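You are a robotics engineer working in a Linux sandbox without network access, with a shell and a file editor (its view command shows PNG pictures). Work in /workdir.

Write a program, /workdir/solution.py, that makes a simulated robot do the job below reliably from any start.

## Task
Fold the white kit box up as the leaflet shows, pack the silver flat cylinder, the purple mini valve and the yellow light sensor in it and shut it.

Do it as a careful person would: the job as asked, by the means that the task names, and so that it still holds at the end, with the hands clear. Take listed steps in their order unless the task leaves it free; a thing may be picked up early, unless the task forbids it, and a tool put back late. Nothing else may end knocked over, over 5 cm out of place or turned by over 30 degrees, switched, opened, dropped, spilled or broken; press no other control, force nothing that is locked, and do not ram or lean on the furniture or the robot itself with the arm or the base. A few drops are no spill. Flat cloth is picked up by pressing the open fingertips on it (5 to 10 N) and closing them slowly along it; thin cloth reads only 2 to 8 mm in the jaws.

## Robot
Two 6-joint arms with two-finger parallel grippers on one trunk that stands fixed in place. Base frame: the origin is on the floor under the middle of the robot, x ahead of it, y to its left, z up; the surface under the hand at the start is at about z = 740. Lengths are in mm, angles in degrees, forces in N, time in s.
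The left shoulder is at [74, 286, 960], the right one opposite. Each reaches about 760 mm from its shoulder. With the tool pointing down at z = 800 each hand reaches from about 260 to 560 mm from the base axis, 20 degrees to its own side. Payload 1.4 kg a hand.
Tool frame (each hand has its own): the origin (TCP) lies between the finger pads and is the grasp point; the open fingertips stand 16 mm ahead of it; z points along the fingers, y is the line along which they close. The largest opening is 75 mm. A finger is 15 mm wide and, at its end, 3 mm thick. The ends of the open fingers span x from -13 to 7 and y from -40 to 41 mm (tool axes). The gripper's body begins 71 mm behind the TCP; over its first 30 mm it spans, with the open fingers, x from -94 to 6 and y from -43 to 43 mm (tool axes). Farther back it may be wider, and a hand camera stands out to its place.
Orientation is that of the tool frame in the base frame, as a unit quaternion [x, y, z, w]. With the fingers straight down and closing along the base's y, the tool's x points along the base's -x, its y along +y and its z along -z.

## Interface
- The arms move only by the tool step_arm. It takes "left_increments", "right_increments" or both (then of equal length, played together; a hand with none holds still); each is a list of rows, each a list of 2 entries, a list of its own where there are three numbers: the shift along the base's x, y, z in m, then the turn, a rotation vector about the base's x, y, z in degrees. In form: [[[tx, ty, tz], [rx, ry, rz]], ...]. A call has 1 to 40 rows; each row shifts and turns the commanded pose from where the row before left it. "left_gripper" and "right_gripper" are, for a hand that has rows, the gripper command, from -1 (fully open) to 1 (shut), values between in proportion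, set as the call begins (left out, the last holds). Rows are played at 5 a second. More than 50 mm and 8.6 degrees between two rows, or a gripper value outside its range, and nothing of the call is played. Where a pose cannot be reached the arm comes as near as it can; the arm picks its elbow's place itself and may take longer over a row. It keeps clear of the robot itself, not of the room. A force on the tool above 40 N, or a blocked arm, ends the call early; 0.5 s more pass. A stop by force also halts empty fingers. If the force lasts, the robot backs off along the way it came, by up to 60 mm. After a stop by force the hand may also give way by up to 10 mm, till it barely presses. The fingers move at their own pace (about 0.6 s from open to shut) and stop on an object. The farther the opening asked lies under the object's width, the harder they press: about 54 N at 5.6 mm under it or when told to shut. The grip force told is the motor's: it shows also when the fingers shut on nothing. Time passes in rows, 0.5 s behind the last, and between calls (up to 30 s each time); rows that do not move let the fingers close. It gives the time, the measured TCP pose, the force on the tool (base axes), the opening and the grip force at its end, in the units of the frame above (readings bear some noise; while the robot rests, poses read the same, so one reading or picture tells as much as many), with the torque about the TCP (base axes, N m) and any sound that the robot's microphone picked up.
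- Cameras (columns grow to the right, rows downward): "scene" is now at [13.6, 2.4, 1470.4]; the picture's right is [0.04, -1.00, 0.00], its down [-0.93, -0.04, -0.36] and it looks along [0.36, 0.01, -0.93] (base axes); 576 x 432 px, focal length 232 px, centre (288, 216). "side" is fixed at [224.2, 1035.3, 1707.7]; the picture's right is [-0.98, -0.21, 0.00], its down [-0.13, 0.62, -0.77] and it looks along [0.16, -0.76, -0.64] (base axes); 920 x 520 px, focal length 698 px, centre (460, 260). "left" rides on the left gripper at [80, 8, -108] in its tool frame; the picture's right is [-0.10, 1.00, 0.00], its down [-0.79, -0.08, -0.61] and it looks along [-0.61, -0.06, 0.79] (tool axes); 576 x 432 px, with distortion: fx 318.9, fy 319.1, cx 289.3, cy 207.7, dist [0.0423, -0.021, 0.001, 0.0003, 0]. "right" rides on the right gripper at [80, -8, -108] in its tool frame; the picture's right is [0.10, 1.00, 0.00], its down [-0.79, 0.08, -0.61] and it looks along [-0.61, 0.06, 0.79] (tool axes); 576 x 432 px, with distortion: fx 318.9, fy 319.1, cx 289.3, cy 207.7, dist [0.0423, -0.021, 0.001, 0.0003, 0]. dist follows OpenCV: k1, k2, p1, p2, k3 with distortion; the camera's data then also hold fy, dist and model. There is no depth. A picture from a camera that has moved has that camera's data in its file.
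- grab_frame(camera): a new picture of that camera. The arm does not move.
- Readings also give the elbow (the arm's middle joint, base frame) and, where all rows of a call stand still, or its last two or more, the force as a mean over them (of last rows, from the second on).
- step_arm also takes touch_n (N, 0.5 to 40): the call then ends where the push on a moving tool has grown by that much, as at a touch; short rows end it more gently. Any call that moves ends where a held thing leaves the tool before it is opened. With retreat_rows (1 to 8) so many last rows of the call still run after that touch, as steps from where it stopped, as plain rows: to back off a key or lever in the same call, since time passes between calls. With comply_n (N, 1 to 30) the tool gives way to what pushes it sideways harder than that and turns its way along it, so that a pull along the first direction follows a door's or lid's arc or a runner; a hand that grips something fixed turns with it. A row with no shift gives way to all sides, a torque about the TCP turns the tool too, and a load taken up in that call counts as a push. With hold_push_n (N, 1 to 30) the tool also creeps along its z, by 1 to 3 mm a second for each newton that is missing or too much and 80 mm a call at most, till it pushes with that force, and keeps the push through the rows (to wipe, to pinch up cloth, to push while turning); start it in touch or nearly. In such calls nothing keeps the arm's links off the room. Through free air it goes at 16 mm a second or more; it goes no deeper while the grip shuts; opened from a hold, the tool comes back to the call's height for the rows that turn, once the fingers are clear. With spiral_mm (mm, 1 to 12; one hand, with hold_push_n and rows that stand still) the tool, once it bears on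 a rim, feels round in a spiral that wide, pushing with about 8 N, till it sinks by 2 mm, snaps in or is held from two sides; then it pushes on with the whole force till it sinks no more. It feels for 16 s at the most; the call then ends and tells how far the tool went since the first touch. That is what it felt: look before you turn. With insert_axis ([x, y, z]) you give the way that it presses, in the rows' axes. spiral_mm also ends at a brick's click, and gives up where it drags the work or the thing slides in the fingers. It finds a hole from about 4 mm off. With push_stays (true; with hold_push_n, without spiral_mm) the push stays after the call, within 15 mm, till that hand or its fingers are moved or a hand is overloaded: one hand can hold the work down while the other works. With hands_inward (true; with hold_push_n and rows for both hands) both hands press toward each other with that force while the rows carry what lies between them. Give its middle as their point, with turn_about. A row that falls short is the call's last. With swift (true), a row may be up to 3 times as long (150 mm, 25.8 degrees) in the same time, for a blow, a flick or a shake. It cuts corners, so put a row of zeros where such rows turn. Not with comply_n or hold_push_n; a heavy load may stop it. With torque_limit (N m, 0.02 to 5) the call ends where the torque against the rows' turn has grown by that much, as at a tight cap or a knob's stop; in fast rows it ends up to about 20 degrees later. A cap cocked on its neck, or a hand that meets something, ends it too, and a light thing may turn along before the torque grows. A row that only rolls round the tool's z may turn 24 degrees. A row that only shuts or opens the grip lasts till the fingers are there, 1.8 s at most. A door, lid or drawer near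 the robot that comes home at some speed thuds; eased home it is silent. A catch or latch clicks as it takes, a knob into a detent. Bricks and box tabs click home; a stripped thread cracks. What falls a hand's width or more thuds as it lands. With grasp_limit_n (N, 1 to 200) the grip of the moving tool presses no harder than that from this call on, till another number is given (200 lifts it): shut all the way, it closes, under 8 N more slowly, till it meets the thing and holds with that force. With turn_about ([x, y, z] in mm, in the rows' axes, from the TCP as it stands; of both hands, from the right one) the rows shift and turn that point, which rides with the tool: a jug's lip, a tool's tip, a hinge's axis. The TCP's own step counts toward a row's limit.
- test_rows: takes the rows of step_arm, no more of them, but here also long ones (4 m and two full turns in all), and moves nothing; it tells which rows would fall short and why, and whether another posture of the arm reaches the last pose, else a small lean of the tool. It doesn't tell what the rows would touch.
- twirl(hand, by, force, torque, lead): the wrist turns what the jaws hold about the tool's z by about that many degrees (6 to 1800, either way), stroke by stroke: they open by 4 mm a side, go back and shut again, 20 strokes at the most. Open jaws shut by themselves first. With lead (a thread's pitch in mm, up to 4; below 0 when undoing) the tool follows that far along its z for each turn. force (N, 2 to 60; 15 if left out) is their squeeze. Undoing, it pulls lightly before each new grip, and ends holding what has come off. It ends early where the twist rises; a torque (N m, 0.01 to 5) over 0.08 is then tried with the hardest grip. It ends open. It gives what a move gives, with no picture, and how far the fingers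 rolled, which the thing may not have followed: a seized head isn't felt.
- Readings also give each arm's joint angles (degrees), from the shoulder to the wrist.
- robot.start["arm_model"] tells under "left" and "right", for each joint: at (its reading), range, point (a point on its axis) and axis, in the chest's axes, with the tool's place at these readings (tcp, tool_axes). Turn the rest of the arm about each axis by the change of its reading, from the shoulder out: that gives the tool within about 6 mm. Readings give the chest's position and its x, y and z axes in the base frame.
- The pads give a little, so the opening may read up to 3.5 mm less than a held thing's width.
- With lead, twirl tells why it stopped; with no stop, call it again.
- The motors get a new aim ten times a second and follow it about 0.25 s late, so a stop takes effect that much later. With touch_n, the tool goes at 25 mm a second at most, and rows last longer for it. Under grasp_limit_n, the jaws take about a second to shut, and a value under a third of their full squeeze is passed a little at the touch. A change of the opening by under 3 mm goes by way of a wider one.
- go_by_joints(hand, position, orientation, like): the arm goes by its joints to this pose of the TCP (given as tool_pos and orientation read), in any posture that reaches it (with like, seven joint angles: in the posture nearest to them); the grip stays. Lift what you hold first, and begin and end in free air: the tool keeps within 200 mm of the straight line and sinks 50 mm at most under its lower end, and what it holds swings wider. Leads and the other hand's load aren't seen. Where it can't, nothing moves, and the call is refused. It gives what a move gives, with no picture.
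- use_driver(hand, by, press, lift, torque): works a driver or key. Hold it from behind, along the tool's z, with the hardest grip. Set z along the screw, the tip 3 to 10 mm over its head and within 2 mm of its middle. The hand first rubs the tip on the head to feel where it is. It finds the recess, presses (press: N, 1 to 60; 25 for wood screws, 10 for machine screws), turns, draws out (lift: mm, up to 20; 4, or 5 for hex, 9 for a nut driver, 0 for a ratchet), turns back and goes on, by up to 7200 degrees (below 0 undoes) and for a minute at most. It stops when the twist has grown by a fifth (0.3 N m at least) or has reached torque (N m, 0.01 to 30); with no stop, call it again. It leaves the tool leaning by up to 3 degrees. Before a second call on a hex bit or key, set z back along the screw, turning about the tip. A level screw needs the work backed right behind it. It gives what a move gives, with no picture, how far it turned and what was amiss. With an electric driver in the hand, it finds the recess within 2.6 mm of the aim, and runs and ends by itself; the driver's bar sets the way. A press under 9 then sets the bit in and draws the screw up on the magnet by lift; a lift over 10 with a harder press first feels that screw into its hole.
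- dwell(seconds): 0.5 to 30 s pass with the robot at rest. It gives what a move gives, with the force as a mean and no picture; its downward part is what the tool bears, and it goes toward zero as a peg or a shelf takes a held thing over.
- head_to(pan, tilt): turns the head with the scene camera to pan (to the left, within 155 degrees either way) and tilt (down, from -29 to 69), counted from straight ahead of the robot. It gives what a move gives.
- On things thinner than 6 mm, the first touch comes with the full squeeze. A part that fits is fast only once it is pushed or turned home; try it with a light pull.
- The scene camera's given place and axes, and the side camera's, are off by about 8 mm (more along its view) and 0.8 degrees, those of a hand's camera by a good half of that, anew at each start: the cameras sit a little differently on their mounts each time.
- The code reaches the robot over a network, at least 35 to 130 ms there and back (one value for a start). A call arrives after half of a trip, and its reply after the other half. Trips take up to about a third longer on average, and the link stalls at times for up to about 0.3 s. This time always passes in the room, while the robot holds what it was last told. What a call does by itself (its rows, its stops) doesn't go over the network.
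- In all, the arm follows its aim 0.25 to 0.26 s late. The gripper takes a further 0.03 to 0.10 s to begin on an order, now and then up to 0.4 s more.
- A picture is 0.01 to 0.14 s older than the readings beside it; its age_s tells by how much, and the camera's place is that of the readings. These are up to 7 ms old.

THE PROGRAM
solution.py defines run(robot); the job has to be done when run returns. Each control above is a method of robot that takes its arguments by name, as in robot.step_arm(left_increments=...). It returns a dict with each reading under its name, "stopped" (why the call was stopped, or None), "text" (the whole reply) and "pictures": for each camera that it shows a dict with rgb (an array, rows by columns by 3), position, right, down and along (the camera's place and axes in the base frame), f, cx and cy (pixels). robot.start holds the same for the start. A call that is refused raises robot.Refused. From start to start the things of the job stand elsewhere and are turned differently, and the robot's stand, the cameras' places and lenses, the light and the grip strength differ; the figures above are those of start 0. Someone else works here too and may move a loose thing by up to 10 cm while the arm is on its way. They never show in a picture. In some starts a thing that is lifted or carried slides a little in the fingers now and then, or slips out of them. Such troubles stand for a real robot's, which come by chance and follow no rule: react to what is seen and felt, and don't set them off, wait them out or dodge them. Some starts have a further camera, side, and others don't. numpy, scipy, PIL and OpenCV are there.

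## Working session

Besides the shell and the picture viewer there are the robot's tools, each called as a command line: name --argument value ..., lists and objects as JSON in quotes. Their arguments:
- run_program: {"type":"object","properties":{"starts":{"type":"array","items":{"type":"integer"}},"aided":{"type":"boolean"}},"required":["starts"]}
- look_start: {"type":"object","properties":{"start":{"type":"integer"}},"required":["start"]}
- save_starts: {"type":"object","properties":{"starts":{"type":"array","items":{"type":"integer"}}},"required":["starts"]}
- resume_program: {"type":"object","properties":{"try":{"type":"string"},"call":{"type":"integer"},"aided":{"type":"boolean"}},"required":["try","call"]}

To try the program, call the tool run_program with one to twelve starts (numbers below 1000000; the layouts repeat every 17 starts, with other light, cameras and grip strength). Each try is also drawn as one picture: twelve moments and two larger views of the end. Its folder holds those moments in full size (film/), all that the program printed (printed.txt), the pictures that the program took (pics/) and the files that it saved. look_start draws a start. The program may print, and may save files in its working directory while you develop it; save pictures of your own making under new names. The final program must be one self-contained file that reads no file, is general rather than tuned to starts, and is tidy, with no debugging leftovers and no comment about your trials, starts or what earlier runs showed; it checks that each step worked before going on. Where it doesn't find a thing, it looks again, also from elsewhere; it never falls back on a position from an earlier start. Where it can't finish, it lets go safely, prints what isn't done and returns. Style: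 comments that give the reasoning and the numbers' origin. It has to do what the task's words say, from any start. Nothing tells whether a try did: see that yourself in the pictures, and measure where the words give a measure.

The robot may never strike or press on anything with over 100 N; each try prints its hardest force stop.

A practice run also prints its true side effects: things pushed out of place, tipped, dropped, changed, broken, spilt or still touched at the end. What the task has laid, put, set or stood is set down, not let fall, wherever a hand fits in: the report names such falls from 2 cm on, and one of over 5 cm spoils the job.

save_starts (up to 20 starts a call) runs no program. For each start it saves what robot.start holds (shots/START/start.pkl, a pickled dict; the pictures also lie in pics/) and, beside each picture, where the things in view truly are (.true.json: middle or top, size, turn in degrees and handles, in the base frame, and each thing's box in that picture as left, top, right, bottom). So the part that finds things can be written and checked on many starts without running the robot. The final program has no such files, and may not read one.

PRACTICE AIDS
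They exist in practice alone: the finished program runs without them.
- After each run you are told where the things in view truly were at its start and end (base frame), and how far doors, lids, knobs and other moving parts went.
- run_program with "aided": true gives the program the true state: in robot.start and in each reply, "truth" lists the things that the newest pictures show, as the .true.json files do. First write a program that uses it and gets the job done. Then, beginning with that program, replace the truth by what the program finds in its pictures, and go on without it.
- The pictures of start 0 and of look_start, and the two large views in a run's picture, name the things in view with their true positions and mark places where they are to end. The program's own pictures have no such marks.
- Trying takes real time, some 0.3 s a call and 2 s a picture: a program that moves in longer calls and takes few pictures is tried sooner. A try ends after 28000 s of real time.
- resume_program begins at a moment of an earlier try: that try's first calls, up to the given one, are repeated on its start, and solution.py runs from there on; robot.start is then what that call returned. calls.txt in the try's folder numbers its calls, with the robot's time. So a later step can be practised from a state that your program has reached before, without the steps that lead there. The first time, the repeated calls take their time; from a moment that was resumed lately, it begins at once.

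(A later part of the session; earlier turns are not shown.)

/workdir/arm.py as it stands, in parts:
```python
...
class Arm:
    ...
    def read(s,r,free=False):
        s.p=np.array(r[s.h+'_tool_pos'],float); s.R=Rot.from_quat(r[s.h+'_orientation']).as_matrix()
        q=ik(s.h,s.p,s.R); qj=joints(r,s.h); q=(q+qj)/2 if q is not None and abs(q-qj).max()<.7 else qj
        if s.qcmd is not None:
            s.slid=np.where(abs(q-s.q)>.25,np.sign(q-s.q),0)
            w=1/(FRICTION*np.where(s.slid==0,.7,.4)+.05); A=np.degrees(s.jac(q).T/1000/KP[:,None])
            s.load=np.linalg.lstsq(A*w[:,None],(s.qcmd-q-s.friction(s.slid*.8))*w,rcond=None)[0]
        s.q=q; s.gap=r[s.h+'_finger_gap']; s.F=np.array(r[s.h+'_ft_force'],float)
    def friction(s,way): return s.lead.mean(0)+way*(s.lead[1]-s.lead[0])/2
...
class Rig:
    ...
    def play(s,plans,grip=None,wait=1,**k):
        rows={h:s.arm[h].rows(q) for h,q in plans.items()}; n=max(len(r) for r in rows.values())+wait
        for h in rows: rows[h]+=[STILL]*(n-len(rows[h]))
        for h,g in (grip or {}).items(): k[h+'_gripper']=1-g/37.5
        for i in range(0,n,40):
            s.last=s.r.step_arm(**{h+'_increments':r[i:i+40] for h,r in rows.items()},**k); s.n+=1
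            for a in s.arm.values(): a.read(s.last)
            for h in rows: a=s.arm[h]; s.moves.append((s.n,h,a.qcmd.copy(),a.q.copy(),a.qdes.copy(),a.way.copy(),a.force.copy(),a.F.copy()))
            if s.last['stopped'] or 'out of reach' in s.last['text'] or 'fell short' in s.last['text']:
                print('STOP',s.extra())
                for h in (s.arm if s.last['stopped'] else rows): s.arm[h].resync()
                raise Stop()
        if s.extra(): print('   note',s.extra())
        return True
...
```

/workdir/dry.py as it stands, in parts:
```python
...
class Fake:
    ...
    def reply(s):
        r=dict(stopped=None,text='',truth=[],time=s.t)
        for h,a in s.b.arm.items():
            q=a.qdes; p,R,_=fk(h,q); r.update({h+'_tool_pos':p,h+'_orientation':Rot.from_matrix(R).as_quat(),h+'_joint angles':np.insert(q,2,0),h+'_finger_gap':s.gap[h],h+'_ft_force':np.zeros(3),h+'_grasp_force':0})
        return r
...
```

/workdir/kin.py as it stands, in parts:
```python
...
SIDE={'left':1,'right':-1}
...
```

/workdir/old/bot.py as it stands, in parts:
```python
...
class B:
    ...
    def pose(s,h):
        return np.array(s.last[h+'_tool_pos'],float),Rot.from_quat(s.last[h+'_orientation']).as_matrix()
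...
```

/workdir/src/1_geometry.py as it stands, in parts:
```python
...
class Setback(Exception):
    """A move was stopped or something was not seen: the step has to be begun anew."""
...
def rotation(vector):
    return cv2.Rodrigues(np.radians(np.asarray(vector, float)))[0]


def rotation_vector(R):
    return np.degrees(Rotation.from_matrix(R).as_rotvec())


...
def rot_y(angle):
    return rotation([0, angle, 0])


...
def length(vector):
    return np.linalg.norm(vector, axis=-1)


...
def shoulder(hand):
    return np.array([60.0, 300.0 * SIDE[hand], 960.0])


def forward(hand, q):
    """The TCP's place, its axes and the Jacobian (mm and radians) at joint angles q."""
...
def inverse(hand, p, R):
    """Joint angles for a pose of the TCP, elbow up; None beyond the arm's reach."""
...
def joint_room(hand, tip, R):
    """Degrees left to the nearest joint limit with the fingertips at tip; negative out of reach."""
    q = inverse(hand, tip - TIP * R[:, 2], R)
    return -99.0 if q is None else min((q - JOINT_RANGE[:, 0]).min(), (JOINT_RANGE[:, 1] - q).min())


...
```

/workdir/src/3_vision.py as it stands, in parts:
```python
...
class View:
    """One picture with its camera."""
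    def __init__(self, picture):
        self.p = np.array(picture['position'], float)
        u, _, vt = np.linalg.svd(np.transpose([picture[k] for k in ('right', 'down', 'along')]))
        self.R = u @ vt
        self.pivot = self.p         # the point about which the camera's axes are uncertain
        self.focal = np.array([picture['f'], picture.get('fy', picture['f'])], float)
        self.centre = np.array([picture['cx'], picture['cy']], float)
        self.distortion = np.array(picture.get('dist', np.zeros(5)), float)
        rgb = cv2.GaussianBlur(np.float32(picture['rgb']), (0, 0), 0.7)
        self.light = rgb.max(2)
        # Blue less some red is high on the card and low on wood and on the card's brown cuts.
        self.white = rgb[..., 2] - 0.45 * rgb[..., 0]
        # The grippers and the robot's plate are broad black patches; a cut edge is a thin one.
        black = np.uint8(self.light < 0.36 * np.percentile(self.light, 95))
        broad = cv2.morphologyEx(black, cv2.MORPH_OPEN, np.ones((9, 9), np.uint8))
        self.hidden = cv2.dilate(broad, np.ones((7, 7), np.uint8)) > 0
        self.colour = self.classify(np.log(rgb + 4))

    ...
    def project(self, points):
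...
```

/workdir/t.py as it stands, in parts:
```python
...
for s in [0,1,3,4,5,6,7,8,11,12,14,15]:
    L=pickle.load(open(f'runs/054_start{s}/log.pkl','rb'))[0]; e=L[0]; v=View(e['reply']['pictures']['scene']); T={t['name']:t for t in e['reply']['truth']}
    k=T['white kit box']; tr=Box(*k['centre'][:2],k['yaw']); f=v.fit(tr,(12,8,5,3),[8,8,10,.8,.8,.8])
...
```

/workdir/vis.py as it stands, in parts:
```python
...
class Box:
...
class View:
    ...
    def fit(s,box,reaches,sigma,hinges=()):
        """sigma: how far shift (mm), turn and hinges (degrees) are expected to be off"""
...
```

View /workdir/v/a.png

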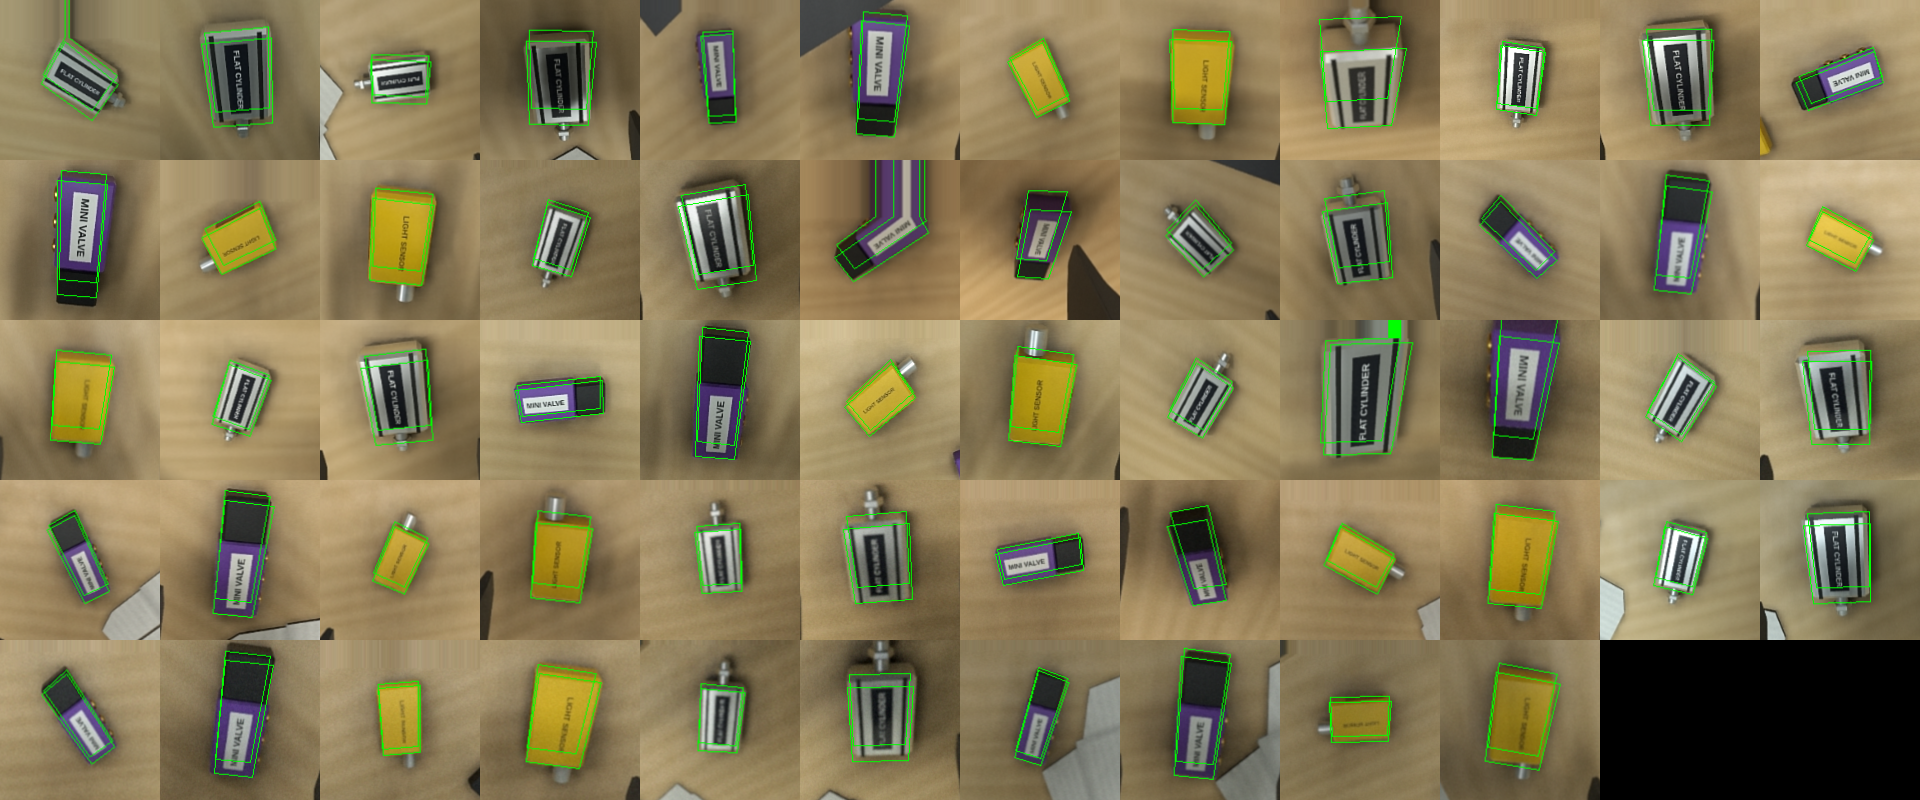

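```bash
cd /workdir && cat > src/4_arm.py <<'E'
# ---------------------------------------------------------------------------------------------
# A soft arm: where it truly is, and what to command to get it somewhere with a given push
# ---------------------------------------------------------------------------------------------
# The figures were identified from the arms' readings and from their cameras' views of the blank.

STIFFNESS = np.array([80, 80, 80, 10, 10, 10.0])            # N m per radian of each joint's servo
FRICTION = np.array([0.25, 1.25, 0.75, 0.55, 0.55, 0.55])   # degrees by which it trails its command
GIVE = np.array([0.06, 0.025, 0.045, 0.22, 0.23, 0.08])     # degrees per N m that readings miss
PLAY = np.array([0.155, -0.07, 0.19, 0.2, 0.21, 0.05])      # backlash, taken up by the load
SAG = rot_y(-0.78)                                          # lean of the whole arm on its mount
# What differs between starts: six joint zeros, the shoulder's place, and the camera's shift and
# turn on its mount. These are their expected sizes.
ERROR_SIZES = np.array([0.8, 0.4, 0.6, 3, 3, 3, 4, 4, 4, 6, 4, 7, 0.5, 0.5, 0.5])
FINGER_ENDS = np.array([[4.6, 38.7, TIP], [4.6, -38.7, TIP]])   # open fingers' corners, tool axes


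def fractions(n, ease):
    """n equal steps; easing splits the last, since the arm overshoots a sudden stop."""
    return (np.r_[np.arange(1, n), n - 0.45, n - 0.15, n] if ease else np.arange(1, n + 1)) / n


class Arm:
    """Way points are (p, R) or (p, R, force) and refer to the working point, set with use()."""

    def __init__(self, hand, start):
        self.hand = hand
        self.point = np.array([0, 0, TIP])
        self.errors = np.zeros(len(ERROR_SIZES))
        self.sights, self.brightest, self.finger_pixels = [], 0, None
        self.q = self.command = self.joints(start)
        self.read(start)
        self.let_rest()
        self.lens = View(start['pictures'][hand])
        axes = Rotation.from_quat(start[hand + '_orientation']).as_matrix()
        self.mount = np.array([80, 8 * SIDE[hand], -108.0]), axes.T @ self.lens.R

    def joints(self, reply):
        """Both the joint readings and the pose are rounded, so the mean of the two is better."""
        told = np.delete(np.array(reply[self.hand + '_joint angles'], float), 2)
        q = inverse(self.hand, np.array(reply[self.hand + '_tool_pos'], float),
                    Rotation.from_quat(reply[self.hand + '_orientation']).as_matrix())
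        return told if q is None or abs(q - told).max() > 0.7 else (q + told) / 2

    def read(self, reply):
        """The push on the working point follows from how far the joints lag beyond friction."""
        q = self.joints(reply)
        slid = np.where(abs(q - self.q) > 0.25, np.sign(q - self.q), 0)
        trust = 1 / (FRICTION * np.where(slid == 0, 0.7, 0.4) + 0.05)
        lag = self.command - q - 0.8 * slid * FRICTION
        self.load = np.linalg.lstsq(self.lag_per_newton(q) * trust[:, None], lag * trust, rcond=None)[0]
        self.q, self.gap = q, reply[self.hand + '_finger_gap']

    def let_rest(self):
        """Aim at where the arm is, without any push."""
        self.goal, self.way, self.trim = self.q, np.zeros(6), np.zeros(6)
        self.force = self.load = ZERO
        self.aim = self.tip()

    def use(self, point):
        p, R = self.aim
        self.aim, self.point = (p + R @ (point - self.point), R), np.array(point, float)

    def jacobian(self, q, point):
        _, R, J = forward(self.hand, q)
        return J[:3] + np.cross(J[3:].T, R @ point).T

    def lag_per_newton(self, q):
        return np.degrees(self.jacobian(q, self.point).T / 1000 / STIFFNESS[:, None])

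    def bend(self, q, force, errors):
        """True joint angles less the readings, under the arm's own weight and a push."""
        hand_weight = 14 * self.jacobian(q, [-40, -4 * SIDE[self.hand], -110])[2]
        torque = (hand_weight + self.jacobian(q, self.point).T @ force) / 1000
        forearm = 4 * sin(q[1] + q[2])
        torque[1:3] -= [5 * sin(q[1]) + forearm, forearm]
        return errors[:6] - GIVE * torque - PLAY * np.tanh(torque / 0.28)

    def true_pose(self, q, force=ZERO, errors=None):
        errors = self.errors if errors is None else errors
        p, R, _ = forward(self.hand, q + self.bend(q, force, errors))
        base = shoulder(self.hand)
        return base + errors[6:9] + SAG @ (p - base), SAG @ R

    def camera(self, tcp, errors):
        p, R = tcp
        return p + R @ (self.mount[0] + errors[9:12]), R @ rotation(errors[12:]) @ self.mount[1]

    def tip(self):
        p, R = self.true_pose(self.q, self.load)
        return p + R @ self.point, R

    def solve(self, p, R, force=ZERO):
        """The readings at which the working point truly has this pose."""
        base = shoulder(self.hand)
        q = inverse(self.hand, base + SAG.T @ (p - R @ self.point - base - self.errors[6:9]), SAG.T @ R)
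        if q is None or (q < JOINT_RANGE[:, 0] - 2).any() or (q > JOINT_RANGE[:, 1]).any():
            raise Setback(f'a pose is beyond the reach of the {self.hand} arm')
        return q - self.bend(q - self.errors[:6], force, self.errors)

    def lead(self, q, force):
        """The command for q: ahead by each joint's friction and by the lag that gives the push."""
        step = (q - self.goal) / 0.2
        self.trim = self.trim * np.clip(1 - abs(step) / 10, 0, 1)
        self.way = np.clip(self.way + step, -1, 1)
        self.goal, self.force = q, force
        return q + self.way * FRICTION + self.trim + self.lag_per_newton(q) @ force

    def nudge(self):
        """One more command for the joints that came to rest off their goal in free air."""
        miss = self.goal - self.q
        lever = np.maximum(length(self.jacobian(self.q, self.point).T), 120)
        off = np.radians(abs(miss)) * lever > 0.7
        again = off & (np.sign(miss) == np.sign(self.way)) & (abs(self.way) > 0.9)
        self.trim = np.where(again, self.trim + miss, np.where(off, 0, self.trim))
        self.way = np.where(off, np.sign(miss), self.way)
        return [self.lead(self.goal, self.force)]

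    def line(self, way, step=25, turn=6):
        """Commands along straight lines, at most step mm, turn degrees and 4 N apart."""
        commands = []
        for point in way:
            p, R, force = (*point, ZERO)[:3]
            (p0, R0), force0 = self.aim, self.force
            spin = rotation_vector(R @ R0.T)
            n = int(np.ceil(max(1, length(p - p0) / step, length(spin) / turn,
                                length(force - force0) / 4)))
            for t in fractions(n, point is way[-1] and length(p - p0) / n > 8):
                push = force0 + t * (force - force0)
                q = self.solve(p0 + t * (p - p0), rotation(t * spin) @ R0, push)
                commands.append(self.lead(q, push))
            self.aim = (p, R)
        return commands

    def swing(self, p, R):
        """Commands along a straight line in joint angles, which never leaves their ranges."""
        q0, q1 = self.goal, self.solve(p, R)
        n = int(np.ceil(max(1, (abs(q1 - q0) / [4, 4, 5, 7, 7, 7]).max())))
        self.aim = (p, R)
        return [self.lead(q0 + t * (q1 - q0), ZERO) for t in fractions(n, True)]

    def rows(self, commands):
        """The commands as rows of step_arm, within its 50 mm and 8.6 degrees."""
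        rows, poses = [], [forward(self.hand, q) for q in (self.command, *commands)]
        for (p0, R0, _), (p1, R1, _) in zip(poses, poses[1:]):
            shift, spin = p1 - p0, rotation_vector(R1 @ R0.T)
            n = int(np.ceil(max(1, length(shift) / 48, length(spin) / 8.4)))
            rows += [[(shift / n / 1000).tolist(), (spin / n).tolist()]] * n
        return rows

    def add_sight(self, view, fit, lie):
        """Keep where the camera stood over the blank; lie numbers the blank's resting places."""
        to_box = np.kron(np.eye(2), fit.box.R.T)
        # No sight is trusted to better than 0.5 mm and 0.12 degrees.
        covariance = to_box @ fit.covariance @ to_box.T + np.diag([0.5**2] * 3 + [0.12**2] * 3)
        self.sights.append((lie, self.q, fit.box.R.T @ (view.p - fit.box.p), fit.box.R.T @ view.R,
                            np.linalg.inv(np.linalg.cholesky(covariance))))
        self.brightest = np.maximum(self.brightest, view.light)
        self.finger_pixels = np.array([self.find_finger(end) for end in FINGER_ENDS])

    def fingers_view(self, errors):
        self.lens.p, self.lens.R = self.camera((ZERO, np.eye(3)), errors)
        return self.lens

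    def find_finger(self, end):
        """The pixel of a finger's end. Only the fingers are dark in every picture."""
        view = self.fingers_view(0 * self.errors)
        guess = view.project(end)
        along = guess - view.project(end * [1, 1.03, 0.4])
        along /= length(along)
        across = np.array([-along[1], along[0]])
        a, b = np.arange(-60, 45, 0.25), np.arange(-55, 55, 0.25)
        pixels = guess + a[:, None, None] * along + b[None, :, None] * across
        grey = map_coordinates(self.brightest, [pixels[..., 1], pixels[..., 0]], order=1)
        pieces = label(grey < (np.percentile(grey, 3) + np.median(grey)) / 2)[0]
        finger = pieces == np.bincount(pieces[0][pieces[0] > 0], minlength=1).argmax()
        last = np.nonzero(finger.sum(1) >= 12)[0][-1]
        return guess + a[last] * along + b[finger[last - 8]].mean() * across

    def misfit(self, errors, lies):
        """How badly these errors and places of the blank explain the sights, in expected sizes."""
        # The shoulder's x goes with the wrist pitch's zero, by 4 mm a degree.
        terms = [(errors - 4 * errors[3] * np.eye(len(errors))[6]) / ERROR_SIZES]
        for lie, q, p, R, weight in self.sights:
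            box, tcp = Box(*lies[lie]), self.true_pose(q, errors=errors)
            camera_p, camera_R = self.camera(tcp, errors)
            seen = p + R @ camera_R.T @ (tcp[0] - camera_p)
            terms.append(weight @ np.r_[box.R.T @ (tcp[0] - box.p) - seen,
                                        rotation_vector(box.R.T @ camera_R @ R.T)])
        if self.finger_pixels is not None:
            shown = self.fingers_view(errors).project(FINGER_ENDS)
            terms.append((shown - self.finger_pixels).ravel() / 0.4)
        return np.hstack(terms)

    def set_errors(self, errors):
        self.errors = errors
        p, R = self.true_pose(self.goal, self.force)
        self.aim = (p + R @ self.point, R)


# ---------------------------------------------------------------------------------------------
# The robot's controls
# ---------------------------------------------------------------------------------------------

class Mirror:
    """The robot as seen in a mirror at y = 0.

    Robot and blank are both symmetric, so a blank with its lid to the right is folded just as
    one with its lid to the left, with the hands swapped.
    """
    PLACE = np.array([1, -1, 1])

    def __init__(self, robot):
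        self.robot, self.start = robot, self.reply(robot.start)

    @staticmethod
    def name(key):
        hand, bar, rest = key.partition('_')
        return OTHER.get(hand, hand) + bar + rest

    def reply(self, real):
        reply = {self.name(key): value for key, value in real.items()}
        for hand in SIDE:
            if hand + '_tool_pos' in reply:
                reply[hand + '_tool_pos'] = reply[hand + '_tool_pos'] * self.PLACE
                reply[hand + '_orientation'] = reply[hand + '_orientation'] * np.array([-1, 1, -1, 1])
        reply['pictures'] = {self.name(camera): self.picture(picture)
                             for camera, picture in real.get('pictures', {}).items()}
        return reply

    def picture(self, real):
        return {**real, **{key: real[key] * self.PLACE for key in ('position', 'down', 'along')},
                'right': real['right'] * -self.PLACE, 'rgb': real['rgb'][:, ::-1],
                'cx': real['rgb'].shape[1] - 1 - real['cx'],
                'dist': real.get('dist', 0) * np.array([1, 1, 1, -1, 1])}

    def step_arm(self, **arguments):
        for key in arguments:
            if key.endswith('_increments'):
                arguments[key] = (np.array(arguments[key]) * [self.PLACE, -self.PLACE]).tolist()
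        return self.reply(self.robot.step_arm(**{self.name(k): v for k, v in arguments.items()}))

    def grab_frame(self, camera):
        return self.reply(self.robot.grab_frame(camera=self.name(camera)))

    def dwell(self, seconds):
        return self.reply(self.robot.dwell(seconds=seconds))

    def head_to(self, pan, tilt):
        return self.reply(self.robot.head_to(pan=-pan, tilt=tilt))


class Rig:
    """Both arms and the cameras."""

    def __init__(self, robot):
        self.robot, self.refused = robot, robot.Refused
        self.arms = {hand: Arm(hand, robot.start) for hand in SIDE}
        self.clicks = 0

    def mirror(self):
        """Go on in the mirror. Joint angles count the same way on both arms."""
        self.robot, real = Mirror(self.robot), self.arms
        self.arms = {hand: Arm(hand, self.robot.start) for hand in SIDE}
        for hand, arm in self.arms.items():
            arm.q, arm.command = real[OTHER[hand]].q, real[OTHER[hand]].command
            arm.let_rest()

    def take(self, reply):
        for arm in self.arms.values():
            arm.read(reply)
        self.clicks += sum(line.count('click') for line in reply['text'].split('\n')
                           if line.startswith('heard'))

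    def play(self, plans, gaps=None, wait=1, **options):
        """Send each hand's commands, then wait rows for the arm and the jaws to get there."""
        rows = {hand: self.arms[hand].rows(commands) for hand, commands in plans.items()}
        count = max(map(len, rows.values())) + wait
        for hand in rows:
            rows[hand] += [[[0, 0, 0], [0, 0, 0]]] * (count - len(rows[hand]))
        options.update({hand + '_gripper': 1 - gap / 37.5 for hand, gap in (gaps or {}).items()})
        for first in range(0, count, 40):
            try:
                reply = self.robot.step_arm(**{hand + '_increments': rows[hand][first:first + 40]
                                               for hand in rows}, **options)
            except self.refused as refusal:
                raise Setback(str(refusal))
            for hand, commands in plans.items():
                self.arms[hand].command = commands[-1]
            self.take(reply)
            if reply['stopped'] or 'out of reach' in reply['text']:
                # After a stop the robot takes both measured poses for its commands.
                for hand in SIDE if reply['stopped'] else plans:
                    self.arms[hand].command = self.arms[hand].q
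                raise Setback(reply['stopped'] or 'an arm fell short of its pose')

    def move(self, hand, *way, step=25, turn=6, gap=None, wait=1, **options):
        self.play({hand: self.arms[hand].line(way, step, turn)},
                  None if gap is None else {hand: gap}, wait, **options)

    def swing(self, hand, point, gap=None):
        self.play({hand: self.arms[hand].swing(*point[:2])}, None if gap is None else {hand: gap})

    def pinch(self, hand, point, squeeze, step=25):
        """Shut the jaws, which under a force limit takes them seven rows; returns the opening."""
        self.move(hand, point, step=step, gap=0, wait=7, grasp_limit_n=squeeze)
        return self.arms[hand].gap

    def open(self, hand, gap, point=None):
        self.move(hand, point or self.arms[hand].aim, gap=gap, wait=3)

    def settle(self, hand):
        """Bring the working point within 1.8 mm of its aim, in free air."""
        arm = self.arms[hand]
        for _ in range(3):
            if length(arm.tip()[0] - arm.aim[0]) > 1.8:
                self.play({hand: arm.nudge()})

    def dwell(self, seconds):
        self.take(self.robot.dwell(seconds=seconds))

    def picture(self, camera):
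        view = View(self.robot.grab_frame(camera=camera)['pictures'][camera])
        if camera in SIDE:
            arm = self.arms[camera]
            tcp = arm.true_pose(arm.q, arm.load)
            view.p, view.R = arm.camera(tcp, arm.errors)
            view.pivot = tcp[0]
        return view


E
```

```text
(no output)
```

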